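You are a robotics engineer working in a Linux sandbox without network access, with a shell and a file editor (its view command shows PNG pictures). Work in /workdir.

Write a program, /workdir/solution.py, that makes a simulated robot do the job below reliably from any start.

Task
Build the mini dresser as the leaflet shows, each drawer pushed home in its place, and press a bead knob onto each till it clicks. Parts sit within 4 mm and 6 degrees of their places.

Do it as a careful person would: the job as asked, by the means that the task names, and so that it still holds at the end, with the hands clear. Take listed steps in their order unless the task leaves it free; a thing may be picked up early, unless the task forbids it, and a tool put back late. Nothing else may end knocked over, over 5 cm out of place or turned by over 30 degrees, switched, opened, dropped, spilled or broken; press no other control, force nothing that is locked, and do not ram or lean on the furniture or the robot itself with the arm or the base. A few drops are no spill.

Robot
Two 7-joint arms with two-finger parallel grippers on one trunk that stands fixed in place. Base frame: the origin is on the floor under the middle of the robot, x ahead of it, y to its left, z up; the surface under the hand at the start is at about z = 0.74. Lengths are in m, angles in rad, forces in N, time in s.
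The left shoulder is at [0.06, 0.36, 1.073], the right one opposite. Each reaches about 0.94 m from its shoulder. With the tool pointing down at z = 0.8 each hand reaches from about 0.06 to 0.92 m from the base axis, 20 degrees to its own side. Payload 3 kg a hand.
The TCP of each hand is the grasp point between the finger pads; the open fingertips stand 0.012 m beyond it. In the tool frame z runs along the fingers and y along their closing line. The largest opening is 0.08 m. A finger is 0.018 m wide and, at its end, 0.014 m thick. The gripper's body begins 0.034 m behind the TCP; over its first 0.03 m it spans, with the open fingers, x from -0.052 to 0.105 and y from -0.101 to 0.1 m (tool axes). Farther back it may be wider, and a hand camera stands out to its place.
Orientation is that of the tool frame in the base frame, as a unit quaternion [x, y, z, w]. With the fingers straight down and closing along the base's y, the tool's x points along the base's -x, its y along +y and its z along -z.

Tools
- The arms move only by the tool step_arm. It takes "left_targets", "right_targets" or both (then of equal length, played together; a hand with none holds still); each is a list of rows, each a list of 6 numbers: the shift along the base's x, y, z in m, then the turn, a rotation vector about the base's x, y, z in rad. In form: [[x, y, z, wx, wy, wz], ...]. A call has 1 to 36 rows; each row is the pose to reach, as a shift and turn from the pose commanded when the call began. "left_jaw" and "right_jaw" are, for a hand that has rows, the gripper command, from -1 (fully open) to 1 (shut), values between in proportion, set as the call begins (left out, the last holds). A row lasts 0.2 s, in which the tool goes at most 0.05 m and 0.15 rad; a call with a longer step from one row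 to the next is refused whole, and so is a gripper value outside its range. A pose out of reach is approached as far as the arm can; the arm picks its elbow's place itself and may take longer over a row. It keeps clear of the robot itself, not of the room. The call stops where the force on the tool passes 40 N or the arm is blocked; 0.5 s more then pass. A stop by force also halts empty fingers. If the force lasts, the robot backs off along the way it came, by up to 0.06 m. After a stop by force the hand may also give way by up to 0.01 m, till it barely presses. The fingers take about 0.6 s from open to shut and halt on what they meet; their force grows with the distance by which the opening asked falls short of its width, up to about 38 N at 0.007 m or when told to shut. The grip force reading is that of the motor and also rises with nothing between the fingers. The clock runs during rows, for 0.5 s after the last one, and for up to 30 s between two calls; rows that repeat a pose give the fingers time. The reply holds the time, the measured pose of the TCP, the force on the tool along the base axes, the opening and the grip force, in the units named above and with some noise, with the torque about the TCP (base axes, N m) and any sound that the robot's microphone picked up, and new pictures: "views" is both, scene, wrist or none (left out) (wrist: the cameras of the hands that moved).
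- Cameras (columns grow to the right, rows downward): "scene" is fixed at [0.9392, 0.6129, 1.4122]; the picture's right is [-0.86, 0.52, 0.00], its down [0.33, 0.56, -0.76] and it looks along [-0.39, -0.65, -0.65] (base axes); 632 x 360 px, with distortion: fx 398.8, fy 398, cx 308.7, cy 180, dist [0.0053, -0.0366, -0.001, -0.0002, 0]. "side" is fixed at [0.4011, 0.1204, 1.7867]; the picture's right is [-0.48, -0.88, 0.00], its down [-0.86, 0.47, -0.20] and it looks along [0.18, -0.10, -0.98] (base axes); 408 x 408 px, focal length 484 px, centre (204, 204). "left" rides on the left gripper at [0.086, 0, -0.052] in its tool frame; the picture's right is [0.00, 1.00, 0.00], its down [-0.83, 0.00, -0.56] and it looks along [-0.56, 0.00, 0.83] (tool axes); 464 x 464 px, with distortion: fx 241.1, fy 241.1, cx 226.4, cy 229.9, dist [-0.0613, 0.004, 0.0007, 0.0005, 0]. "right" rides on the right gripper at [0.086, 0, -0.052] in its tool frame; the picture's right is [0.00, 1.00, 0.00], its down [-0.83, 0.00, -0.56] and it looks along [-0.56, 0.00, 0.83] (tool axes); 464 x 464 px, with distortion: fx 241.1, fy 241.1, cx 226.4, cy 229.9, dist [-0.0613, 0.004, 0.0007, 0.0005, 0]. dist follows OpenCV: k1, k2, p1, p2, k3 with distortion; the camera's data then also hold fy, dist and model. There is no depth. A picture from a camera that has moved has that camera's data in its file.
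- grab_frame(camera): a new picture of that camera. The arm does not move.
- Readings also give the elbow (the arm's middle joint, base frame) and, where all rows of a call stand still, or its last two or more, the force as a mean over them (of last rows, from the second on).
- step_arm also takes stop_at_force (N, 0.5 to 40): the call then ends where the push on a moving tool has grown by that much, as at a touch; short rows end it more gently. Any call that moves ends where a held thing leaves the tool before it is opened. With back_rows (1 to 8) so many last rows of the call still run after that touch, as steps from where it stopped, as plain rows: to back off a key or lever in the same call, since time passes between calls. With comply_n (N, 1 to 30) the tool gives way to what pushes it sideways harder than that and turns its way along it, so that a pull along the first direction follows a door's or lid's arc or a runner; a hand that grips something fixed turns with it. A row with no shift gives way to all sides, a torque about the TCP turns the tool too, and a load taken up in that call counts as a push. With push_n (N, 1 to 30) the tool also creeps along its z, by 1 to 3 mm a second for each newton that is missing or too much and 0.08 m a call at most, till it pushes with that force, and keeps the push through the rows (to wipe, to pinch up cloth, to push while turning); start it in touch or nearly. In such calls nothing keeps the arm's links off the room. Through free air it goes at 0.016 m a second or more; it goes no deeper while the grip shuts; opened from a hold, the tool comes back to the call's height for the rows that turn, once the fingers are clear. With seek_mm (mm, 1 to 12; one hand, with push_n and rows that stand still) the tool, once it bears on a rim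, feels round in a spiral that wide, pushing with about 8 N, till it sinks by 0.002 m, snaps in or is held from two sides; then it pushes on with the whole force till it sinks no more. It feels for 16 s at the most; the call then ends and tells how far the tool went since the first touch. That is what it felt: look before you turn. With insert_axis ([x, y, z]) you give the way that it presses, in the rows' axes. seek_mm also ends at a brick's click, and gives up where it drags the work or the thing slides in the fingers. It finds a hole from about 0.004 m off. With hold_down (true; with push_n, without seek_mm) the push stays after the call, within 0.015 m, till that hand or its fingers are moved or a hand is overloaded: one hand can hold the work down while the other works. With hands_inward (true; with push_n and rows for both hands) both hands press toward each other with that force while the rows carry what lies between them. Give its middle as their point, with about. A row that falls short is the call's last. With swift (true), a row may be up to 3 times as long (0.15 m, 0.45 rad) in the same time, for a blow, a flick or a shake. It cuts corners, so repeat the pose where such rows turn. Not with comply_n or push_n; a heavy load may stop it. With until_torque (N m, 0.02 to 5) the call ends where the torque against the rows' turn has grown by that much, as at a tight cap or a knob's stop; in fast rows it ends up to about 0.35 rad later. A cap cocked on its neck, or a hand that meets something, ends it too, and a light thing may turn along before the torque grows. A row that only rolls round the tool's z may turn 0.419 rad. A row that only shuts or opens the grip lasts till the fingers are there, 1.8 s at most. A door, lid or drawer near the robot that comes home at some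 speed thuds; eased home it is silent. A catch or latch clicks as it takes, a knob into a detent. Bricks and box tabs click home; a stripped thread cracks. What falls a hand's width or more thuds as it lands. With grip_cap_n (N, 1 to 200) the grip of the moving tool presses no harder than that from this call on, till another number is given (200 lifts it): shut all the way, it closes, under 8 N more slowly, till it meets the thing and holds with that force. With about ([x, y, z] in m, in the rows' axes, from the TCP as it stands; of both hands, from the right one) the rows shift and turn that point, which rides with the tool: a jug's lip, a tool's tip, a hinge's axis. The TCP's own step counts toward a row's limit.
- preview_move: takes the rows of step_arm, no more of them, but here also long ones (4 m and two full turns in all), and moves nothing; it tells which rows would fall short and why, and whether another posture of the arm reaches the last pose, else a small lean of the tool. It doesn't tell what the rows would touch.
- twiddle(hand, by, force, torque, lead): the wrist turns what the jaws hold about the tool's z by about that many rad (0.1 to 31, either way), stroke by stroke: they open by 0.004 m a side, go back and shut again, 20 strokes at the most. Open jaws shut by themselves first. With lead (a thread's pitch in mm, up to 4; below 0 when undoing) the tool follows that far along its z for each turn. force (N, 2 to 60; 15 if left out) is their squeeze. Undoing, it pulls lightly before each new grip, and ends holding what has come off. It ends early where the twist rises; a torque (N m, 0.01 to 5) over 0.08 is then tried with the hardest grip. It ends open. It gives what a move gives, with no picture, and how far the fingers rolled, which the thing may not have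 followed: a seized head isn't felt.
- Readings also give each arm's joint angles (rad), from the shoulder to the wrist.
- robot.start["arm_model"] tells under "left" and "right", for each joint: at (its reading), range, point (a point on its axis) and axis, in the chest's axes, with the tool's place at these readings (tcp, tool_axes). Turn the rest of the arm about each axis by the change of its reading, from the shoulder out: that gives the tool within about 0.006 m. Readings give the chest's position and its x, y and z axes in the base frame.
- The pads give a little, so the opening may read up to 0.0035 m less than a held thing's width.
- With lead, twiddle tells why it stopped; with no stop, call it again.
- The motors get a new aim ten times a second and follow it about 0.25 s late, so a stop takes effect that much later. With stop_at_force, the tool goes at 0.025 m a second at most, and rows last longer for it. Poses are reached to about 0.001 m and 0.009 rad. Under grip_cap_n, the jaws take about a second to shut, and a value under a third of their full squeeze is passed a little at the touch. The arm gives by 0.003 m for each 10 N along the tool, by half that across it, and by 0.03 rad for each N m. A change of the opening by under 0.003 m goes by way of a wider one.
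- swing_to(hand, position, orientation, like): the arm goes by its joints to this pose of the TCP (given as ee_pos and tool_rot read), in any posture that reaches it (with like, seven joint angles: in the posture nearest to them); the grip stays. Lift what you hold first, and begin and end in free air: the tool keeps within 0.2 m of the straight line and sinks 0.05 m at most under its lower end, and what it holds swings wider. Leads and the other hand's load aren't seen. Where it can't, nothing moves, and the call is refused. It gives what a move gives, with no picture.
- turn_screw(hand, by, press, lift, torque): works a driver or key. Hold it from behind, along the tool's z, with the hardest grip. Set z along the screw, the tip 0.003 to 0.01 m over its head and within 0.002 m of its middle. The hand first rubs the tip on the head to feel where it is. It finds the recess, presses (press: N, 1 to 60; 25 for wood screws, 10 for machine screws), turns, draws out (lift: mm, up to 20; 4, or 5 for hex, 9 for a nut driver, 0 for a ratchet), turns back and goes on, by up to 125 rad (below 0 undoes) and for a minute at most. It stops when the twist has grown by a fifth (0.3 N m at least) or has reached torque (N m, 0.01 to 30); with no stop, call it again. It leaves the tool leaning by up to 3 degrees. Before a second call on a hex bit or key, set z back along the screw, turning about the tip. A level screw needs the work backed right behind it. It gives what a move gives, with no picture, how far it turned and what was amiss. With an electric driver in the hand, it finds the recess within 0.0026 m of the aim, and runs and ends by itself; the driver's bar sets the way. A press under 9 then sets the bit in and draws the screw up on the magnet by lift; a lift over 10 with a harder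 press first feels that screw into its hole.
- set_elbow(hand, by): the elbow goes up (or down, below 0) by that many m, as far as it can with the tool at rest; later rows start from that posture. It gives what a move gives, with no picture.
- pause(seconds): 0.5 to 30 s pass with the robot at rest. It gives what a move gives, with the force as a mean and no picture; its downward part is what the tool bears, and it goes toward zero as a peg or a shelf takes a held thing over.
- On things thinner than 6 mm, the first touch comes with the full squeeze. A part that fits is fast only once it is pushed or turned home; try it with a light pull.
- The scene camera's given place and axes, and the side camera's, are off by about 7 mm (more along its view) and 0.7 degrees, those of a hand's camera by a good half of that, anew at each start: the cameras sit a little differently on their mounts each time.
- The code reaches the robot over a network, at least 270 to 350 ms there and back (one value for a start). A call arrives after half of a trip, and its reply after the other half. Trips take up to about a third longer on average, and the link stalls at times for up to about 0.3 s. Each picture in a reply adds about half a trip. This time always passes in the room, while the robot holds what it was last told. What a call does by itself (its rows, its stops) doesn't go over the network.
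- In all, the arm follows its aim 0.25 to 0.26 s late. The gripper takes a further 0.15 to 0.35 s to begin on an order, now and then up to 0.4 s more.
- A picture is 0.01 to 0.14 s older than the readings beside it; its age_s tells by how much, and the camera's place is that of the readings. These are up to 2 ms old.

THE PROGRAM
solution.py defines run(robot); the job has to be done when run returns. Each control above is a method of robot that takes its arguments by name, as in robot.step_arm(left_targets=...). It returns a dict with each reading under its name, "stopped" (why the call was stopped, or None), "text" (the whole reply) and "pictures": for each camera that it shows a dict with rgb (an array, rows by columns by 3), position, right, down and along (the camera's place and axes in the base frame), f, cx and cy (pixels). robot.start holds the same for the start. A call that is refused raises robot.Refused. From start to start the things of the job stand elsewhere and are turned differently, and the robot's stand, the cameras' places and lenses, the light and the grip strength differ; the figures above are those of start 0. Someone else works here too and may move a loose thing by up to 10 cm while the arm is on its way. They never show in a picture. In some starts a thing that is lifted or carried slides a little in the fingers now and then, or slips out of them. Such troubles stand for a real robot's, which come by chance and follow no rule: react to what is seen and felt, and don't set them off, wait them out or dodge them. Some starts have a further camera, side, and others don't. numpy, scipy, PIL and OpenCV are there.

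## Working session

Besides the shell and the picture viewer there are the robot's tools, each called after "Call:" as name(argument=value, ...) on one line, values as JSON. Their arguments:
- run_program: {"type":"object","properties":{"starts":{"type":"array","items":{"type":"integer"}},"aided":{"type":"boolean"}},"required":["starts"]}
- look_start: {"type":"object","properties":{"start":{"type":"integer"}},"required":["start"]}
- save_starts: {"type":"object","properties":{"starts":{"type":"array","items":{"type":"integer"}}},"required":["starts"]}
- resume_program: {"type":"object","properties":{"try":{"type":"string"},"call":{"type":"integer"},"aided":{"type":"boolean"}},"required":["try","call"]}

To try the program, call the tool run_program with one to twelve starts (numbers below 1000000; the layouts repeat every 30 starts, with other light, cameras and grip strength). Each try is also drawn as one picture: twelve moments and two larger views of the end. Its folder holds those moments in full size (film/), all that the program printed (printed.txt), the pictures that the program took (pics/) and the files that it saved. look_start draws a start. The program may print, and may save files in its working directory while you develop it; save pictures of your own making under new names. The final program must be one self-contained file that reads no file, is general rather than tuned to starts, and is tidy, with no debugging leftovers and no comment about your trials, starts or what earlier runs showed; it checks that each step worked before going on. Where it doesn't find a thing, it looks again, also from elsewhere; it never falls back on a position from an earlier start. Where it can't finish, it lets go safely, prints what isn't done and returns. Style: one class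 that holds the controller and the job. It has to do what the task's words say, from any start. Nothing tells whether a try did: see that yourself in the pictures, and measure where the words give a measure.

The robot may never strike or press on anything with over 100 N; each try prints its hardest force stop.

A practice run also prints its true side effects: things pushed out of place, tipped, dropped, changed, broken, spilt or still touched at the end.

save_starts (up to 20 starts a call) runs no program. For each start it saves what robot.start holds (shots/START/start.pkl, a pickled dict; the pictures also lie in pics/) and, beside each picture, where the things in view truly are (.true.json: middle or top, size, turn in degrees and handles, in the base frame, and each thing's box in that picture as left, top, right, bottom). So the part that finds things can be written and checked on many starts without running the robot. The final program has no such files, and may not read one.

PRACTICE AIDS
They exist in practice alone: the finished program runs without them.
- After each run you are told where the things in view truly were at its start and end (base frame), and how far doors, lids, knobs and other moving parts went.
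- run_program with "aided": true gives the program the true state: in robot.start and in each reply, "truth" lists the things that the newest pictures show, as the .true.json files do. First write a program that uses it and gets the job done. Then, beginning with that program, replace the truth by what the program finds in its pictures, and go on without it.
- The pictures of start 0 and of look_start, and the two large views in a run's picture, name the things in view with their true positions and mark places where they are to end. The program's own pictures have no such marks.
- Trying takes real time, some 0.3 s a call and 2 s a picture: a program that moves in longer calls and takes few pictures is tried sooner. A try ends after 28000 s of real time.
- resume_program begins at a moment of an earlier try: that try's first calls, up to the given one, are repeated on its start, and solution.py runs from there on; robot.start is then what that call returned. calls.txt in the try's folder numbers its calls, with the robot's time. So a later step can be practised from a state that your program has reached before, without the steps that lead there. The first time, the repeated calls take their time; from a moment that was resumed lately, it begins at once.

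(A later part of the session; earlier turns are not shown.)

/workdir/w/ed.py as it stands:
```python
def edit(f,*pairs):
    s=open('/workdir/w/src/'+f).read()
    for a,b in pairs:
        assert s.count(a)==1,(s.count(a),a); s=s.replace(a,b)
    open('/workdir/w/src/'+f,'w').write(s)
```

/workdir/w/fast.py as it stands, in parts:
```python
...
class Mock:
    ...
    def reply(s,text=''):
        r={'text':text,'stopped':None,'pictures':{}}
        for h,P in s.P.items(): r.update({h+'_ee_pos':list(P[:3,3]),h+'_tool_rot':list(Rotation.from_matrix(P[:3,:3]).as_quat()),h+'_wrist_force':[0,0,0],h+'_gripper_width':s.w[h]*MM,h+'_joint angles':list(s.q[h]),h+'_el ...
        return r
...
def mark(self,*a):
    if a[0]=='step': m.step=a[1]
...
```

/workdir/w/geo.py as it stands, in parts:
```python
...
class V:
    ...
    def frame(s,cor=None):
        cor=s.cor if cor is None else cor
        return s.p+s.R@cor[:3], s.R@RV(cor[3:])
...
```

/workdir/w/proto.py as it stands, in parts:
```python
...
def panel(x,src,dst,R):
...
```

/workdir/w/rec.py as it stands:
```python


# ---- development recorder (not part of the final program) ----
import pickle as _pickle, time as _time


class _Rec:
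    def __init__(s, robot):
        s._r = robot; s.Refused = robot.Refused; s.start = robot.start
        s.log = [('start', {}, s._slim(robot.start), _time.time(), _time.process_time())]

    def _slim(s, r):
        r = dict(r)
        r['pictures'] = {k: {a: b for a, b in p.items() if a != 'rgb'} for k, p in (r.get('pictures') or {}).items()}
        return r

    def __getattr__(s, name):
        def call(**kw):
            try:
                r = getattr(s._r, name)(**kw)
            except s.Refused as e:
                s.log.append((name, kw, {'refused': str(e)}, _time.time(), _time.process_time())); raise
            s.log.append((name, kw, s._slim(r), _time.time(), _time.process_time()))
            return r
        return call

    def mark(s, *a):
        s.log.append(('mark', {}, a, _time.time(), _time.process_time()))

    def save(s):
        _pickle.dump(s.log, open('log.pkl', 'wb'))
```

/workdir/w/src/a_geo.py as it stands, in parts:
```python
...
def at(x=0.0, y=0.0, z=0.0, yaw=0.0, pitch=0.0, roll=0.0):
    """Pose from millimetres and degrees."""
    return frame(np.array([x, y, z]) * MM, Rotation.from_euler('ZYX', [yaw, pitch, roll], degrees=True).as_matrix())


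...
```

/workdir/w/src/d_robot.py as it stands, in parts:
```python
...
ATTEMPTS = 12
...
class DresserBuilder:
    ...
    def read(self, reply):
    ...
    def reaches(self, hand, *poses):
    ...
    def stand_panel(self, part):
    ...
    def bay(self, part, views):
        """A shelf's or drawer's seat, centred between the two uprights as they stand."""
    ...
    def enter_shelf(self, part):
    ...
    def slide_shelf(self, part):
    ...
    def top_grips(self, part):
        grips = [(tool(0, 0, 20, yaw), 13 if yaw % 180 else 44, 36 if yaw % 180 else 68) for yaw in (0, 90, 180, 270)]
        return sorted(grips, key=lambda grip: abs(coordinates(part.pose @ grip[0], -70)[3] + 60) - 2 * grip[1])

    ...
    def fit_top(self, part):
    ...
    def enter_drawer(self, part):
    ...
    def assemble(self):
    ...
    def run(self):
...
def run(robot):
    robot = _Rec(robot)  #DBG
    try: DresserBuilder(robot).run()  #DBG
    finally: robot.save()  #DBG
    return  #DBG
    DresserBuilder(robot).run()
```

```bash
cd /workdir/w; sed -n 261,620p src/d_robot.py
```

```text
        """Measures a part that is about where it is thought to be. Returns a score, 0 if it is not seen there."""
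        before, others = part.pose, self.around(part)
        score = refine(part, views, others, spread, reaches) * max(overlap(part, view, others) for view in views)
        self.note('fit', part, before, score, views)  #DBG
        if score < least:
            part.pose, score = before, 0
        return score

    def register(self, view):
        """Measures the plinth anew; what is built on it goes along."""
        before = self.plinth.pose
        if self.fit(self.plinth, [view], (1, 1, 0, 0, 0, 0.5), (4, 2, 1.5)):
            for part in map(self.kit.get, self.built):
                part.pose = self.plinth.pose @ inverse(before) @ part.pose

    def watch(self):
        """Pictures from both hands, the right one's brought into line with the left one's by the plinth."""
        near, far = self.look(self.left), self.look(self.right)
        self.register(near)
        plinth = copy(self.plinth)
        if refine(plinth, [far], self.around(self.plinth), (1, 1, 1, 0, 0, 0), (4, 2, 1.5)) > FOUND:
            far.camera = moved(far.camera, gap(plinth.pose, self.plinth.pose)[:3])
        self.mark('anchor', far.number, far.camera)  #DBG
        return [near, far]

    def spot(self, part, view):
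        """Searches a picture for a part at rest. Returns whether it was found."""
        others = self.around(part)
        levels = [self.floor()] + ([self.site(0, 0, 96)[2]] if part.name == 'top' and part.handled else [])
        score, pose = max((spot(part, view, others, level, self.on_board) for level in levels),
                          key=lambda pair: pair[0])
        if score > 1.4 * FOUND:
            before = part.pose  #DBG
            part.pose, part.loose, part.oriented = pose, False, part.paint != 'brown'
            self.note('spot', part, before, score, [view])  #DBG
        return score > 1.4 * FOUND

    def search(self, hand, parts, outlooks=()):
        """Looks where the parts were last, then over the hand's half of the board, till they are found."""
        last = [viewpoint(part.pose[:3, 3], 260, 0, -10) for part in parts if part.pose is not None]
        sweep = [viewpoint(self.site(x, y * hand.side, 0), distance, yaw * hand.side, -10) for x, y, distance, yaw in (
            (-130, 60, 280, 0), (-60, 270, 270, 0), (-60, 180, 250, -40), (-130, -90, 240, -30), (-170, 250, 240, 0))]
        for part in parts:
            part.loose = True
        for outlook in [*last, *outlooks, *sweep]:
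            view = self.look(hand, outlook, 80)
            parts = [part for part in parts if not self.spot(part, view)]
            if not parts:
                return
        raise RuntimeError('could not find the ' + ', '.join(part.name for part in parts))

    def survey(self):
        """Finds the plinth, feels its height, and measures on it each hand camera's true place."""
        for x, y in (420, 0), (480, 0), (380, 60), (440, -100):
            posts = {'left': tool(x, 330 + y, 1080, -15), 'right': tool(x + 30, y - 280, 1070, 28)}
            views = {hand.name: self.look(hand, posts[hand.name], 80) for hand in self.hands}
            score, pose = max((spot(self.plinth, view, [], BOARD_HEIGHT) for view in views.values()),
                              key=lambda pair: pair[0])
            if score > 1.5 * FOUND:
                break
        else:
            raise RuntimeError('could not find the plinth')
        self.plinth.pose = pose @ at(yaw=0 if pose[0, 0] > 0 else 180)
        self.travel(self.right, self.plinth.pose @ tool(-38, 0, 35))
        if not self.feel(self.right, self.plinth.pose @ tool(-38, 0, -5), 3, 1.3):
            raise RuntimeError('could not feel the plinth')
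        self.plinth.pose[2, 3] = self.right.pose[2, 3] - 12 * MM
        self.move(self.right, raised(self.right.aim, 50))
        lean, back = self.suited(0, 14), self.suited(-20, -5)
        for hand in self.right, self.left:
            rounds = [views[hand.name]] + [
                self.look(hand, viewpoint(self.site(0, 0, 0), distance, yaw * hand.side, tilt))
                for distance, yaw, tilt in ((270, 0, back), (255, 45, lean), (225, 0, lean), (255, -90, 0))]
            hand.mount, support = calibrate(rounds, self.plinth)
            self.note('cal', self.plinth, None, support, rounds); self.mark('mount', hand.name, hand.mount)  #DBG
            if support < 0.4:
                raise RuntimeError(f'the {hand.name} camera could not be calibrated')
            if hand is self.right:
                self.park()

    def find_carcass(self):
        """Finds the panels, shelves and top. The uprights stand in their racks in the order in which they go in."""
        parts = [self.kit[name] for name in ('top', 'back panel', 'left panel', 'middle panel', 'right panel',
                                             'right shelf', 'left shelf')]
        self.search(self.left, parts, [viewpoint(self.site(*point), *stand) for point, stand in (
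            ((0, 130, 20), (230, 0, 0)), ((-20, 220, 20), (260, -35, -10)), ((-20, 200, 20), (260, 35, -5)))])
        uprights, shelves = parts[2:5], parts[5:]
        for part, pose in zip(uprights, sorted((part.pose for part in uprights), key=lambda pose: -pose[1, 3])):
            part.pose = pose
        for part, pose in zip(shelves, sorted((part.pose for part in shelves), key=lambda pose: pose[0, 3])):
            part.pose = part.stand = pose
        self.racks = [rack_under(part) for part in parts[1:]]

    # ------------------------------------------------------------ handling

    def locate(self, hand, part):
        """Measures a part from above before it is gripped; searches for it if it is no longer there."""
        view = self.look(hand)
        play = {'brown': (5, 5, 0, 0, 0, 8), 'purple': (4, 3, 0.3, 1, 0.2, 2),
                'yellow': PROPPED}.get(part.paint, (5, 5, 1, 0.5, 0.5, 5))
        least = 0.75 if part.paint == 'white' and part.handled else 0.5
        if not (self.fit(part, [view], play, least=least) or self.spot(part, view) or self.fit(part, [view], play)):
            part.loose = True
            if hand is self.left and part.paint not in ('yellow', 'white', 'purple'):
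                raise RuntimeError(f'the {part.name} is not where it was put')
            self.search(hand, [part])
        elif part.paint == 'brown':
            self.orient_knob(part, view)

    def off_board(self, pose, opening):
        """A tool pose, raised as far as is needed to keep the fingertips clear of the board."""
        lowest = apply(pose, hand_shape(opening).corners)[:, 2].min()
        return raised(pose, max((self.floor() - lowest) / MM + 1.5, 0))

    def choose_grip(self, hand, part, grips):
        """The first grip that is free and within reach: the tool's pose, the width and the opening for it.

        Grips whose fingertips may meet something come later, and those that have failed come last.
        """
        options = [(self.off_board(part.pose @ grip, opening), width, opening, slack)
                   for slack, (grip, width, opening) in product((0, 8), grips(part))]
        options.sort(key=lambda option: sum(apart(option[0], miss)[0] < 6 for miss in part.misses))
        for goal, width, opening, slack in options:
            if self.can_work(hand, raised(goal, slack), opening, part):
                return goal, width, opening
        hand.strained = True
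        if part.paint == 'white':
            self.drag(part)
        raise RuntimeError(f'the {part.name} lay where it could not be gripped')

    def drag(self, part):
        """Draws a shelf with the left fingertips a little way towards the free place in front of the dresser."""
        hand = self.left
        pull = 30 * MM * unit((self.site(-160, 0, 0) - part.pose[:3, 3]) * (1, 1, 0))
        for tilt, yaw in product((0, 25), (0, -90)):
            goal = moved(tool(0, 0, 15, yaw, tilt), part.pose[:3, 3])
            if all(self.can_work(hand, pose, 10, part) for pose in (raised(goal, 5), moved(goal, pull + 5 * MM * Z))):
                part.loose = True
                self.travel(hand, raised(goal, 25), 10)
                if self.feel(hand, raised(goal, -8), 2, 1.5):
                    self.move(hand, moved(hand.aim, pull), pace=4, push_n=3)
                self.mark('dragged', hand.pose, hand.force, self.text)  #DBG
                return self.move(hand, raised(hand.aim, 60))

    def pick(self, hand, part, grips, lift, stand_off=np.eye(4)):
        """Grips a part and lifts it. The grips are a function of the part, as its pose may change."""
        if hand.load is part:
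            return
        if part.loose:
            self.search(hand, [part])
        goal, width, opening = self.choose_grip(hand, part, grips)
        for _ in range(6):
            self.travel(hand, raised(goal, 65) @ stand_off, opening)
            self.locate(hand, part)
            before, (goal, width, opening) = goal, self.choose_grip(hand, part, grips)
            if (apart(before, goal) < (10, 10)).all():
                break
        else:
            raise RuntimeError(f'the {part.name} does not stay in one place')
        self.travel(hand, raised(goal, 45), opening)
        self.move(hand, raised(goal, 5), pace=7, stop_at_force=4)
        self.trim(hand, goal)
        if apart(hand.pose, goal)[0] < 8:
            self.open(hand, 0)
        if part.paint == 'white' and 3 < hand.opening < 8:
            self.take(hand, part, goal, opening)
            part.loose = True
            raise RuntimeError(f'the {part.name} has stood up between the fingers')
        if abs(hand.opening - width) > 3:
            part.misses.append(goal)
            self.open(hand, opening)
            self.move(hand, raised(hand.aim, 60))
            raise RuntimeError(f'the fingers did not close on the {part.name}')
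        self.take(hand, part, goal, opening)
        self.move(hand, raised(hand.aim, lift), pace=12)

    @staticmethod
    def take(hand, part, goal, opening):
        """Notes how a part sits in the fingers, which were sent to a goal and have centred it between them."""
        miss = offset(hand.pose, goal)
        hand.hold = hand.grip = at(miss[0], 0, miss[2]) @ inverse(goal) @ part.pose
        hand.load, hand.width, hand.source, hand.clear = part, hand.opening, part.pose, opening
        part.handled, part.stalls = True, 0

    def turn_model(self, hand):
        """Takes the load to be the other way round."""
        hand.hold, hand.grip, hand.source = (pose @ at(yaw=180) for pose in (hand.hold, hand.grip, hand.source))
        self.update(hand, hand.pose)

    def gauge(self, hand, views, limit=None):
        """Measures how the load sits in the fingers. If it has slid past a limit (mm, degrees), it needs a new grip."""
        part = hand.load
        across = np.abs(hand.hold[1, :3]) > 0.7
        spread = np.array({'brown': (2, 0.3, 0.4, 0, 1, 0.5), 'purple': (5, 0.7, 5, 0.7, 5, 0)}.get(
            part.paint, np.r_[np.where(across, 0.7, 5), np.where(across, 5, 0.7)]))
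        fits = []
        for turn, drop in [(0, 0)] if part.paint == 'brown' else product((0, 9, -9), (0, 8, 16, 26)):
            part.pose = raised(hand.pose @ at(pitch=turn) @ hand.hold, -drop)
            score = self.fit(part, views, spread, (10, 5, 2.5, 1.5))
            if score and (turn or drop):
                score = 0.88 * self.fit(part, views, spread, (5, 2.5, 1.5))
            fits.append((score, part.pose))
            if score > 0.64:
                break
        score, part.pose = max(fits, key=lambda pair: pair[0])
        if not (score or self.fit(part, views, 3 * spread, (24, 12, 6, 3, 1.5))):
            part.loose = limit is not None
            raise RuntimeError(f'the {part.name} is not seen in the fingers')
        hand.hold = inverse(hand.pose) @ part.pose
        self.mark('slid', part.name, offset(hand.grip, hand.hold))  #DBG
        if limit and (apart(hand.grip, hand.hold) > limit).any():
            part.loose = True
            raise RuntimeError(f'the {part.name} has slid in the fingers')

    @staticmethod
    def bearing(hand, pose):
        """The tool pose that puts the load at a pose."""
        return pose @ inverse(hand.hold)

    def lower(self, target, height, pace):
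        """Lowers the left hand's load from a height onto a pose. Returns whether it got there; if not, lifts it."""
        hand = self.left
        self.move(hand, self.bearing(hand, raised(target, height)), pace=15)
        self.trim(hand, self.bearing(hand, raised(target, height)))
        for _ in range(3):
            self.feel(hand, raised(hand.aim, offset(hand.load.pose, target)[2] - 2), 4, pace)
            self.mark('lower', hand.load.name, offset(target, hand.load.pose), hand.force)  #DBG
            short = offset(target, hand.load.pose)[2]
            if short < 2:
                return True
            if not self.creep(raised(hand.pose, -min(short, 4)), 7, 90):
                break
        self.move(hand, self.bearing(hand, raised(target, height + 4)), pace=10)
        return False

    def release(self, hand, lift=50):
        self.open(hand, hand.clear)
        self.move(hand, raised(hand.aim, lift), pace=25)

    def back_off(self, opening):
        """Lets go at the dresser's front and draws the left hand straight back."""
        self.open(self.left, max(opening, self.left.opening + 4))
        self.move(self.left, moved(self.left.aim, -30 * MM * self.plinth.pose[:3, 0]), pace=15)

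    def set_down(self, hand, target, height=22):
        """Puts the load down gently from a height, on whatever it meets first."""
        part = hand.load
        self.travel(hand, self.bearing(hand, raised(target, height)))
        if not self.feel(hand, self.bearing(hand, raised(target, 5)), 3, 3):
            self.feel(hand, self.off_board(self.bearing(hand, raised(target, -2)), hand.clear), 3, 1.3)
        self.release(hand)
        part.pose = target

    def confirm(self, part, views, play):
        """Checks that a part sits in its place; play is the freedom that it has there."""
        if not (self.fit(part, views, play, (2.5, 1.5, 1.5), 0.6 * FOUND) or self.fit(part, views, play)):
            part.loose, part.doubted = part.doubted, True
            raise RuntimeError(f'the {part.name} is not seen in its place')
        if (apart(self.seat(part), part.pose) > (3, 4)).any():
            raise RuntimeError(f'the {part.name} is not home')

    # ------------------------------------------------------------ the steps

    @staticmethod
    def nudges(step):
        """Offsets to try in turn, in two directions."""
        return step * np.array([(0, 0), (0, 0), (0, 1), (0, -1), (-1, 0), (1, 0), (-1, 1), (-1, -1), (1, 1), (1, -1),
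                                (-2, 0), (2, 0), (0, 2), (0, -2)])

    def park(self):
        self.travel(self.right, self.plinth.pose @ tool(self.suited(-40, -130), -300, 190))

    def stand_guard(self):
        """Puts the right hand where its camera sees the dresser from the side."""
        self.travel(self.right, viewpoint(self.site(0, 0, 45), 410, self.suited(72, 55), self.suited(27, 33)), 80)

    def carry_panel(self, pose):
        """Carries a panel slowly and just clear of the racks and the plinth, so that it has no way to fall."""
        hand = self.left
        for rise in 2, 6, 10, 15:
            if not self.travel(hand, self.bearing(hand, pose), stop_at_force=3):
                return
            self.gauge(hand, self.watch())
            pose = raised(pose, rise)
            self.move(hand, self.bearing(hand, moved(pose, gap(pose, hand.load.pose)[:3] * (1, 1, 0))), pace=8)
        raise RuntimeError(f'something is in the way of the {hand.load.name}')

    def stand_panel(self, part):
        hand = self.left
        grips = ([tool(self.suited(25, 42), 0, 35, 180, self.suited(0, -10))] if part.name == 'back panel'
                 else [tool(-12, 0, 35, 0, tilt) for tilt in (self.suited(6, 14), 0)])
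        self.stand_guard()
        self.pick(hand, part, lambda _: [(grip, 5, 24) for grip in grips], 24, at(y=-30))
        self.carry_panel(self.seat(part) @ at(x=-14, z=20))
        for shift in self.nudges(0.9):
            self.gauge(hand, self.watch())
            if self.lower(self.seat(part) @ at(*shift), 18, 2):
                self.release(hand, 55)
                return self.confirm(part, self.watch(), (1.5, 1, 1, 1.5, 1, 1))
        raise RuntimeError(f'the {part.name} does not go into its groove')

    def bay(self, part, views):
        """A shelf's or drawer's seat, centred between the two uprights as they stand."""
        seat, sway = self.seat(part), []
        for name in 'middle panel', 'left panel' if part.seat[1, 3] > 0 else 'right panel':
            panel = self.kit[name]
            self.fit(panel, views, (0.5, 0.7, 0, 0.7, 0, 0.4), (3, 1.5, 1.5))
            front = np.array([-40 * MM, 0, part.seat[2, 3] - panel.seat[2, 3]])
            sway.append(apply(inverse(self.seat(panel)) @ panel.pose, front)[1] / MM)
        self.mark('sway', part.name, sway)  #DBG
        return seat @ at(y=np.clip(np.mean(sway), -2, 2))

    def entered(self, part):
        """Whether a shelf or drawer already lies in its bay, short of home."""
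        if part.loose or part is self.left.load:
            return False
        x, *others = offset(self.seat(part), part.pose)
        return x > -42 and np.abs(others).max() < 5

    def shelf_grips(self, part):
        """Grips at an end, the far one first if the shelf is close to the robot; then others, to pick it up at all."""
        yaws = (0, 180) if (part.pose[0, 0] > 0) == (part.pose[0, 3] > 0.49) else (180, 0)
        slope = abs(part.pose[2, 1])
        grips = [at(yaw=yaw) @ tool(-37.5, 0, 4, 0, tilt) for yaw in yaws for tilt in (14, 11, 8)]
        grips = [grip for grip in grips if slope < 0.05 and (part.pose @ grip)[2, 3] > self.floor() + 12 * MM]
        heading = at(yaw=np.arctan2(-part.pose[0, 1], part.pose[1, 1]) / DEG)
        grips += [inverse(part.pose) @ moved(heading @ tool(0, 0, 4 - 27 * slope, yaw, tilt), apply(part.pose, x * X))
                  for tilt in (0, 25, -25) for x in np.array([0, -16, 16, -30, 30]) * MM for yaw in yaws]
        return [(grip, 54 * np.sqrt(1 - slope ** 2) + 5 * slope, 66) for grip in grips]

    def enter_shelf(self, part):
        hand = self.left
        self.pick(hand, part, self.shelf_grips, 15)
        if hand.hold[0, 0] > 0:
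            self.turn_model(hand)
        if (apart(part.pose @ tool(-37.5, 0, 4, 0, 11), hand.pose) > 6).any():
            x, y, _ = apply(inverse(self.plinth.pose) @ part.pose, part.corners).T / MM
            clear = moved(hand.aim, -max(x.max() + 58, 0) * (np.abs(y).min() < 70) * MM * self.plinth.pose[:3, 0])
            self.move(hand, clear, raised(clear, 30), pace=12)
            self.set_down(hand, part.stand @ at(yaw=0 if part.stand[:3, 0] @ part.pose[:3, 0] > 0 else 180), 75)
            raise RuntimeError(f'the {part.name} had to be laid down for a better grip')
        self.stand_guard()
        self.travel(hand, self.bearing(hand, self.seat(part) @ at(x=-100, z=4)))
        for dz, dy in self.nudges(1.2):
            views = self.watch()
            self.gauge(hand, views, (14, 15))
            bay = self.bay(part, views) @ at(0, dy, 2.5 + dz)
            self.move(hand, self.bearing(hand, bay @ at(x=-88)), pace=10)
            self.feel(hand, self.bearing(hand, bay @ at(x=-22)), 4, 4)
            self.mark('enter', part.name, offset(self.seat(part), part.pose), hand.force)  #DBG
            if offset(bay, part.pose)[0] > -25:
                self.move(hand, raised(hand.aim, -1.7 - dz), pace=1.5)
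                return self.back_off(68)
            self.move(hand, self.bearing(hand, bay @ at(x=-100)), pace=15)
        raise RuntimeError(f'the {part.name} does not go onto its rails')

    def lay_flat(self):
        """Rests a shelf that hangs or stands in the fingers on a free spot of the board, and tips it flat there."""
        hand, length = self.left, 79
        hand.hold, lean = hand.grip, (0, self.suited(-4, 8), 15 if hand.opening < 8 else 0)
```

```bash
cd /workdir/w; sed -n 621,960p src/d_robot.py
```

```text
        ground = max((self.plinth.pose @ at(x, y, -self.plinth.rest) for x, y in LAY_BYS),
                     key=lambda spot: round(min(self.room(hand, spot @ tool(x, 0, 16, 0, 14), 66) for x in (0, -50))))
        self.move(hand, raised(hand.aim, 50))
        self.travel(hand, ground @ tool(0, 0, 100, *lean))
        self.feel(hand, ground @ tool(0, 0, 16, *lean), 3, 2)
        slope = np.arcsin(min(offset(ground, hand.pose)[2] / length, 1))
        self.mark('hung', slope / DEG, hand.force, offset(self.plinth.pose, ground))  #DBG
        self.play(hand, [ground @ tool(length * (np.cos(slope) - np.cos(angle)), 0, length * np.sin(angle), *lean)
                         for angle in np.arange(slope, 0.3, -0.04)], stop_at_force=8)
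        self.mark('laid', offset(ground, hand.pose), hand.force)  #DBG
        self.move(hand, self.off_board(hand.aim, hand.clear))
        self.release(hand)

    def slide_shelf(self, part):
        hand = self.left
        if not self.entered(part):
            self.enter_shelf(part)
        self.travel(hand, self.seat(part) @ tool(-95, 0, 7.5, 0, 22), 10)
        self.move(hand, self.seat(part) @ tool(-59, 0, 7.5, 0, 22), pace=7, stop_at_force=4)
        self.creep(self.seat(part) @ tool(-55.3, 0, 7.5, 0, 22), 2)
        self.move(hand, self.seat(part) @ tool(-100, 0, 25, 0, 22), pace=25)
        part.pose = self.seat(part)
        self.confirm(part, self.watch(), (3, 0.7, 0.5, 0.5, 0.5, 1))

    def top_grips(self, part):
        grips = [(tool(0, 0, 20, yaw), 13 if yaw % 180 else 44, 36 if yaw % 180 else 68) for yaw in (0, 90, 180, 270)]
        return sorted(grips, key=lambda grip: abs(coordinates(part.pose @ grip[0], -70)[3] + 60) - 2 * grip[1])

    def orient_top(self, part):
        """Shows the top's underside to the right camera, to learn on which side its back groove runs."""
        hand = self.left
        yaw = coordinates(hand.aim, -70)[3]
        for lean in 38, 50:
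            self.travel(hand, self.plinth.pose @ tool(-145, 25, 75, np.clip(90 * round(yaw / 90), -180, 0), 0, -lean))
            view = self.look(self.right)
            self.fit(part, [view], (5, 5, 5, 2, 2, 2))
            back, front = (shade(view, part.pose, [(x + dx, y, -6) for dx in (-1.5, 0, 1.5)
                                                   for y in (-40, -30, -20, 20, 30, 40)]) for x in (41.5, -41.5))
            self.mark('under', back, front)  #DBG
            if min(back, front) < 0.85 * max(back, front):
                break
        else:
            raise RuntimeError('the grooves under the top are not seen')
        if back > front:
            self.turn_model(hand)

    def panel_tops(self, views):
        """The top's seat, centred on the panels' upper edges as they stand."""
        shifts = []
        for panel in self.parts('panel'):
            self.fit(panel, views, (0.7, 0.7, 0.3, 1, 0.5, 0.4), (4, 2, 1.5))
            edge = panel.rest * MM * Z
            shifts.append((apply(panel.pose, edge) - apply(self.seat(panel), edge))[:2])
        self.mark('tops', np.array(shifts) / MM)  #DBG
        return moved(self.seat(self.kit['top']), np.r_[(np.min(shifts, 0) + np.max(shifts, 0)) / 2, 0])

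    def fit_top(self, part):
        hand = self.left
        self.travel(self.right, viewpoint(self.site(-145, 10, 60), 330, self.suited(105, 85), 45), 80)
        self.pick(hand, part, self.top_grips, 25)
        self.orient_top(part)
        self.stand_guard()
        self.travel(hand, self.bearing(hand, self.seat(part) @ at(z=30)))
        for shift in self.nudges(1.0):
            views = self.watch()
            self.gauge(hand, views)
            if self.lower(self.panel_tops(views) @ at(*shift), 12, 1.2):
                self.release(hand, 50)
                return self.confirm(part, self.watch(), (2, 2, 1.5, 1.5, 1.5, 1.5))
        raise RuntimeError('the top does not go onto the panels')

    def orient_knob(self, part, view):
        """Turns a bead's model so that its hole is at the right end, if the picture shows an end well."""
        eye = unit(offset(part.pose, view.camera)[:3])
        if abs(eye[0]) > 0.45:
            ring = [(8.5 * np.sign(eye[0]), np.cos(angle), np.sin(angle)) for angle in np.arange(8) * 45 * DEG]
            inner, outer = (shade(view, part.pose, np.array(ring) * (1, radius, radius)) for radius in (0.8, 3.8))
            self.mark('hole', part.name, inner / outer, eye[0])  #DBG
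            if (inner < 0.6 * outer) != (eye[0] > 0):
                part.pose = part.pose @ at(yaw=180)
                self.fit(part, [view], (2, 2, 0, 0, 0, 3))
            part.oriented = True

    def stand_by(self):
        """Puts the left hand beside the dresser, leaning towards its front."""
        hand = self.left
        if abs(coordinates(hand.aim, -70)[3] - FRONT[0]) > 60 or coordinates(hand.aim, -70)[4] < 20:
            self.travel(hand, self.plinth.pose @ tool(-110, 30, 205, FRONT[0]))
            self.travel(hand, self.plinth.pose @ tool(-110, 30, 190, *FRONT))
        self.travel(hand, self.plinth.pose @ at(self.suited(-40, -100), 290, 130, 22) @ tool(0, 0, 0, *FRONT))

    def loose_grips(self, part):
        """The right hand's grips on a drawer or a bead, those that need the least leaning and turning first."""
        if part.paint == 'brown':
            grips = [(tool(2, 0, 6.5, yaw), 16, 40) for yaw in (0, 180)]
            grips += [(tool(0, 0, 6.5, yaw), 17, 40) for yaw in (90, -90) if part.oriented]
            skew = offset(part.pose, self.plinth.pose)[5]
            last = [(tool(0, 0, 6.5, skew + yaw), 18.5, 40) for yaw in (0, 90, -90)]
        else:
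            grips = [(tool(0, 0, 4, yaw), 52, 76) for yaw in (0, 180)]
            grips += [(tool(-35, 0, 17, yaw), 5, 26) for yaw in (90, -90)]
            last = [(tool(*wall, yaw + turn), 3, 22) for turn in (0, 180)
                    for *wall, yaw in ((44, 0, 10, -90), (5, 24.5, 10, 0), (5, -24.5, 10, 0))]

        def turning(grip):
            now, then = (abs(coordinates(pose @ grip[0], 70)[3] - 15) for pose in (part.pose, self.plinth.pose))
            return max(now, then) if part.oriented else now

        leans = self.suited(-14, 0), 18, 29, -28, -42
        return [(grip @ at(pitch=-lean), *rest) for choice in (grips, last) for lean in leans
                for grip, *rest in sorted(choice, key=turning)]

    def shift(self, target, part):
        self.stand_by()
        self.pick(self.right, part, self.loose_grips, 12)
        self.set_down(self.right, target, 12)

    def make_way(self, part):
        """Moves a drawer that stands in front of this one aside, so that none is carried over another."""
        for other in [] if part.handled or part.loose else [other for other in self.parts('drawer') if not other.loose]:
            x, y, _ = gap(part.pose, other.pose)[:3] / MM
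            aside = copy(other)
            aside.pose = moved(other.pose, -90 * MM * Y)
            if x < -60 and abs(y) < 55 and clearance([aside], self.around(other)) > 15 * MM:
                self.attempt(partial(self.shift, aside.pose), other)

    def pass_over(self, part):
        """The right hand brings a part in front of the dresser and, if it can, turns it straight."""
        hand = self.right
        self.stand_by()
        self.pick(hand, part, self.loose_grips, 14, at(x=30 if part.paint == 'brown' else 0))
        for yaw in 0, 90, -90, 180:
            spots = [self.plinth.pose @ at(x, y, part.rest - self.plinth.rest, yaw) for x, y in HANDOVERS]
            for spot in sorted(spots, key=lambda spot: -min(self.room(hand, self.bearing(hand, spot), 80), 15)):
                if self.can_work(hand, self.bearing(hand, spot), hand.clear, part):
                    self.set_down(hand, spot)
                    return self.park()
        raise RuntimeError(f'there is no free place for the {part.name}')

    def enter_drawer(self, part):
        hand = self.left
        self.pass_over(part)
        self.pick(hand, part, lambda _: [(tool(-35, 0, 4, *FRONT), 54, 80)], 15)
        self.travel(hand, self.bearing(hand, self.seat(part) @ at(x=-112, z=3)))
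        for dz, dy in self.nudges(1.0):
            view = self.look(hand)
            self.register(view)
            self.gauge(hand, [view], (9, 9))
            bay = self.bay(part, [view]) @ at(0, dy, 2.4 + dz)
            self.move(hand, self.bearing(hand, bay @ at(x=-96)), pace=10)
            self.feel(hand, self.bearing(hand, bay @ at(x=-22)), 4, 4)
            self.mark('enter', part.name, offset(self.seat(part), part.pose), hand.force)  #DBG
            if offset(bay, part.pose)[0] > -30:
                self.back_off(68)
                return bay @ at(0, -dy, -2.4 - dz)
            self.move(hand, self.bearing(hand, bay @ at(x=-112)), pace=15)
        raise RuntimeError(f'the {part.name} does not go into its bay')

    def face(self, part):
        """A picture of the dresser's front, around a part's place."""
        _, y, z = part.seat[:3, 3] / MM
        view = self.look(self.left, self.plinth.pose @ tool(-150, y, 10 + 0.8 * z, *FRONT))
        self.register(view)
        return view

    def insert_drawer(self, part):
        """Slides a drawer in by its front plate, then steers it home by its peg."""
        hand = self.left
        bay = self.bay(part, [self.face(part)]) if self.entered(part) else self.enter_drawer(part)
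        pinch = tool(-52.5, 0, 3.3, *FRONT)
        self.travel(hand, bay @ at(-34) @ pinch, 16)
        self.move(hand, bay @ at(-11) @ pinch, pace=6, stop_at_force=4)
        self.creep(bay @ at(-8) @ pinch, 2.5)
        self.open(hand, 0)
        bay = raised(bay, gap(bay @ pinch, hand.pose)[2] / MM + 0.3)
        for dy in 0, 0.6, -0.6, 1.2, -1.2, 0, 1.8, -1.8:
            self.creep(bay @ at(-0.3, dy) @ pinch, 2.5)
            reached = hand.pose @ inverse(pinch)
            self.mark('home', part.name, dy, offset(bay, reached), hand.force, hand.opening)  #DBG
            if offset(bay, reached)[0] > -2:
                break
            self.move(hand, moved(hand.aim, -3 * MM * bay[:3, 0]), pace=1.5)
        self.back_off(14)
        part.pose = self.seat(part) @ at(offset(bay, reached)[0])
        self.confirm(part, [self.face(part)], (2, 0.7, 0.3, 0.3, 0.5, 1))

    def thread_knob(self, part):
        """Fetches a bead and feels for the peg with its hole. Returns the bead's place on the peg."""
        hand, drawer = self.left, self.kit[part.name.replace('knob', 'drawer')]
        self.pass_over(part)
        self.pick(hand, part, lambda _: [(KNOB_GRIP, 16, 40)] if part.oriented else [], 12)
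        for count, (dz, dy) in enumerate(self.nudges(0.8)):
            if count % 5 == 0:
                self.travel(hand, self.bearing(hand, self.seat(part) @ at(x=-75)))
                view = self.look(hand)
                self.register(view)
                self.fit(drawer, [view], (1.5, 1, 0.1, 0, 0, 0.7), (4, 2, 1.5))
                self.gauge(hand, [view], (3, 8))
            peg = self.seat(part) @ at(0, offset(self.seat(part), drawer.pose @ at(x=-44))[1] + dy, dz)
            self.move(hand, self.bearing(hand, peg @ at(x=-10.5)), pace=15)
            if self.creep(self.bearing(hand, peg @ at(x=-3)), 2.5):
                return peg
            self.mark('peg', part.name, offset(self.seat(part), part.pose), (dy, dz), hand.force, self.clicked)  #DBG
            self.move(hand, moved(hand.aim, offset(part.pose, peg @ at(x=-11))[0] * MM * peg[:3, 0]), pace=3)
        self.move(hand, self.bearing(hand, self.seat(part) @ at(x=-40)), pace=20)
        raise RuntimeError(f'the {part.name} does not go onto its peg')

    def regrip_knob(self, part):
        """Takes hold of a bead that already sits on its peg, and pushes it and the drawer back to their places."""
        hand = self.left
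        self.fit(part, [self.face(part)], (5, 0.7, 0.3, 0, 0.5, 1), (12, 6, 3, 1.5))
        goal = part.pose @ KNOB_GRIP
        self.travel(hand, moved(goal, -25 * MM * part.pose[:3, 0]), 22)
        self.move(hand, moved(goal, -4 * MM * part.pose[:3, 0]), pace=4, stop_at_force=3)
        self.trim(hand, goal)
        self.open(hand, 0)
        if abs(hand.opening - 16) > 3:
            part.loose = True
            self.back_off(21)
            raise RuntimeError(f'the {part.name} is not on its peg')
        self.take(hand, part, goal, 21)
        clicked, self.clicked = self.clicked, False
        self.creep(self.bearing(hand, self.seat(part)), 5)
        self.clicked |= clicked

    def press_knob(self, part):
        """Presses a bead onto its peg, a little harder each time, till it clicks."""
        hand = self.left
        if self.entered(part):
            self.regrip_knob(part)
            peg = self.seat(part)
        else:
            self.clicked = False
            peg = self.thread_knob(part)
        for force, (dz, dy) in zip((5, 7, 7, 9, 9, 11), self.nudges(0.6)):
            self.creep(self.bearing(hand, peg @ at(8, dy, dz)), force)
            self.mark('peg', part.name, offset(self.seat(part), part.pose), (dy, dz), hand.force, self.clicked)  #DBG
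            if self.clicked:
                break
            self.move(hand, moved(hand.aim, -2 * MM * peg[:3, 0]), pace=2)
        self.trim(hand, self.bearing(hand, part.pose @ at(y=offset(part.pose, self.seat(part))[1])))
        self.back_off(21)
        part.pose = self.seat(part)
        if not self.clicked:
            raise RuntimeError(f'the {part.name} has not clicked')
        self.confirm(part, [self.face(part)], (3, 0.7, 0.3, 0, 0.5, 1))

    # ------------------------------------------------------------ the job

    def attempt(self, step, part):
        """Runs a step till it works, and gives up sooner if the part cannot be got hold of. Returns whether it did."""
        part.stalls = 0
        for count in range(ATTEMPTS):
            try:
                self.mark('step', part.name, count)  #DBG
                for hand in self.hands:
                    self.unwind(hand)
                step(part)
                return True
            except (RuntimeError, self.robot.Refused) as setback:
                print(f'{part.name}: {setback}')
                self.mark('setback', part.name, str(setback))  #DBG
            part.stalls += 1
            if part.stalls > STALLS:
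                break
            self.let_go('top' in self.built)
        self.let_go(True)
        return False

    def add(self, step, part):
        """Builds a part in, unless that is done. Returns whether it is in its place."""
        if part.name not in self.built and self.attempt(step, part):
            self.built.append(part.name)
        return part.name in self.built

    def let_go(self, unload):
        """Frees the hands after a setback; a load goes back to where it was taken from."""
        for hand in self.hands:
            with suppress(RuntimeError, self.robot.Refused):
                if hand.load and hand.load.loose and hand.load.paint == 'white':
                    self.lay_flat()
                elif hand.load and (unload or hand.load.loose):
                    self.set_down(hand, hand.source, 60)

    def parts(self, kind):
        return [part for part in self.kit.values() if part.name.endswith(kind)]

    def assemble(self):
        self.survey()
        self.find_carcass()
        for step, kind in (self.stand_panel, 'panel'), (self.slide_shelf, 'shelf'), (self.fit_top, 'top'):
            for part in self.parts(kind):
                if not self.add(step, part):
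                    return
        self.stand_by()
        with suppress(RuntimeError):
            self.search(self.right, self.parts('drawer') + self.parts('knob'),
                        [viewpoint(self.site(*point), distance, 0, -12) for point, distance in (
                            ((-55, -240, 0), 260), ((-40, -335, -10), 190), ((-110, -335, -10), 190))])
        for part in 2 * self.parts('drawer'):
            self.make_way(part)
            self.add(self.insert_drawer, part)
        for part, drawer in 2 * list(zip(self.parts('knob'), self.parts('drawer'))):
            if drawer.name in self.built:
                self.add(self.press_knob, part)

    def run(self):
        try:
            self.assemble()
        except (RuntimeError, self.robot.Refused) as setback:
            print(setback)
        for hand in self.hands if self.plinth.pose is not None else ():
            with suppress(RuntimeError, self.robot.Refused):
                turn = coordinates(hand.aim, -70 * hand.side)[3:]
                self.travel(hand, self.plinth.pose @ tool(self.suited(-40, -110), 280 * hand.side, 190, *turn))
        missing = [name for name in list(self.kit)[1:] if name not in self.built]
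        print('Not done: ' + ', '.join(missing) if missing else 'The dresser is built.')

    def mark(self, *what):  #DBG
        self.robot.mark(*what)  #DBG

    def note(self, kind, part, before, score, views):  #DBG
        self.mark(kind, part.name, before, part.pose, score, [view.number for view in views], {other.name: other.pose for other in self.around()})  #DBG


def run(robot):
    robot = _Rec(robot)  #DBG
    try: DresserBuilder(robot).run()  #DBG
    finally: robot.save()  #DBG
    return  #DBG
    DresserBuilder(robot).run()
```

```bash
cd /workdir/w; cp -r src src_036; cat ed.py; cat > e40.py <<'EOF'
from ed import edit
edit('a_geo',
("""MOUNT = frame([0.0863, 0, -0.0518], Rotation.from_euler('ZY', [90, 0], degrees=True).as_matrix())
MOUNT[:3, :3] = Rotation.from_euler('Y', -34.22, degrees=True).as_matrix() @ MOUNT[:3, :3]
""","""# A hand's camera in its tool frame.
MOUNT = at(86.3, 0, -51.8, pitch=-34.22) @ at(yaw=90)
"""))
edit('d_robot',
("    def read(self, reply):\n", '    def read(self, reply):\n        """Takes in the readings and sounds of a reply."""\n'),
("    def reaches(self, hand, *poses):\n", '    def reaches(self, hand, *poses):\n        """Whether the arm can go through these poses."""\n'),
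("    def stand_panel(self, part):\n", '    def stand_panel(self, part):\n        """Takes a panel from its rack and stands it in its groove."""\n'),
("    def enter_shelf(self, part):\n", '    def enter_shelf(self, part):\n        """Takes a shelf by its end and slides it most of the way onto its rails."""\n'),
("    def slide_shelf(self, part):\n", '    def slide_shelf(self, part):\n        """Puts a shelf on its rails and pushes it home with the fingertips."""\n'),
("    def fit_top(self, part):\n", '    def fit_top(self, part):\n        """Lowers the top onto the panels, with its back groove over the back panel."""\n'),
("    def enter_drawer(self, part):\n", '    def enter_drawer(self, part):\n        """Fetches a drawer and slides it most of the way into its bay. Returns its place there."""\n'),
("    def assemble(self):\n", '    def assemble(self):\n        """The leaflet\'s steps in their order. A drawer or knob that fails gets a second turn after the others."""\n'),
("    def run(self):\n", '    def run(self):\n        """Does the job, takes the hands clear and tells what is not done."""\n'),
("    def top_grips(self, part):\n", '    @staticmethod\n    def top_grips(part):\n        """Grips on the block on the top, those that need the least turning first."""\n'),
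("        for count in range(ATTEMPTS):\n", "        for _ in range(ATTEMPTS):\n"),
("self.mark('step', part.name, count)", "self.mark('step', part.name, _)"),
)
EOF
python e40.py && python build.py && time OMP_NUM_THREADS=1 python fast.py 0 2 8 13 2>&1 | tail -20
```

```text
def edit(f,*pairs):
    s=open('/workdir/w/src/'+f).read()
    for a,b in pairs:
        assert s.count(a)==1,(s.count(a),a); s=s.replace(a,b)
    open('/workdir/w/src/'+f,'w').write(s)Traceback (most recent call last):
  File "/workdir/w/e40.py", line 2, in <module>
    edit('a_geo',
    ~~~~^^^^^^^^^
    ("""MOUNT = frame([0.0863, 0, -0.0518], Rotation.from_euler('ZY', [90, 0], degrees=True).as_matrix())
    ^^^^^^^^^^^^^^^^^^^^^^^^^^^^^^^^^^^^^^^^^^^^^^^^^^^^^^^^^^^^^^^^^^^^^^^^^^^^^^^^^^^^^^^^^^^^^^^^^^^^^
    ...<2 lines>...
    MOUNT = at(86.3, 0, -51.8, pitch=-34.22) @ at(yaw=90)
    ^^^^^^^^^^^^^^^^^^^^^^^^^^^^^^^^^^^^^^^^^^^^^^^^^^^^^
    """))
    ^^^^^
  File "/workdir/w/ed.py", line 2, in edit
    s=open('/workdir/w/src/'+f).read()
      ~~~~^^^^^^^^^^^^^^^^^^^^^
FileNotFoundError: [Errno 2] No such file or directory: '/workdir/w/src/a_geo'
```

```bash
cd /workdir/w; sed -i "s/edit('a_geo'/edit('a_geo.py'/; s/edit('d_robot'/edit('d_robot.py'/" e40.py; python e40.py && python build.py && python - <<'EOF'
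import sys; sys.path.insert(0,'/workdir')
import solution as s, numpy as np
from scipy.spatial.transform import Rotation
M = s.frame([0.0863, 0, -0.0518], Rotation.from_euler('ZY', [90, 0], degrees=True).as_matrix())
M[:3, :3] = Rotation.from_euler('Y', -34.22, degrees=True).as_matrix() @ M[:3, :3]
print(np.abs(M-s.MOUNT).max())
EOF
time OMP_NUM_THREADS=1 python fast.py 0 2 8 13 2>&1 | tail -20
```

```text
1550 lines
0.0
== 2 ((535, 45), (-197, 80, 87))
The dresser is built.
  calls 453 rows 2299 pics 83 swings 0
   l limit j4 0.000 left shelf [-141  308   55    0   14    0]
   l q3 -1.446 top [-197   80   73   -3    0    0]
   l sing knob 0.028 blue knob [ -40  280  190 -180   40    0]
   l sing shelf 0.018 left shelf [-141  162   55    0   14    0]
   l sing top 0.023 top [-197   80   73   -3    0    0]
== 8 ((735, 95), (-151, 93, -87))
The dresser is built.
  calls 451 rows 2253 pics 83 swings 0
   l sing knob 0.022 blue knob [-111  274  188 -180   40    0]
   r sing survey 0.034 survey [-66  66 141 -46  10 -10]
   r stretch 0.754 survey [-66  66 141 -46  10 -10]
   wall 0.049 survey [-285 -375  304   28    0    0]
== 13 ((585, -55), (-163, 190, -90))
The dresser is built.
  calls 453 rows 2292 pics 83 swings 0
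   l sing knob 0.037 blue knob [ -60  280  190 -180   40    0]
   l sing shelf 0.029 left shelf [-141  335   55    0   14    0]
real	0m48.200s
user	0m47.790s
sys	0m0.076s
```

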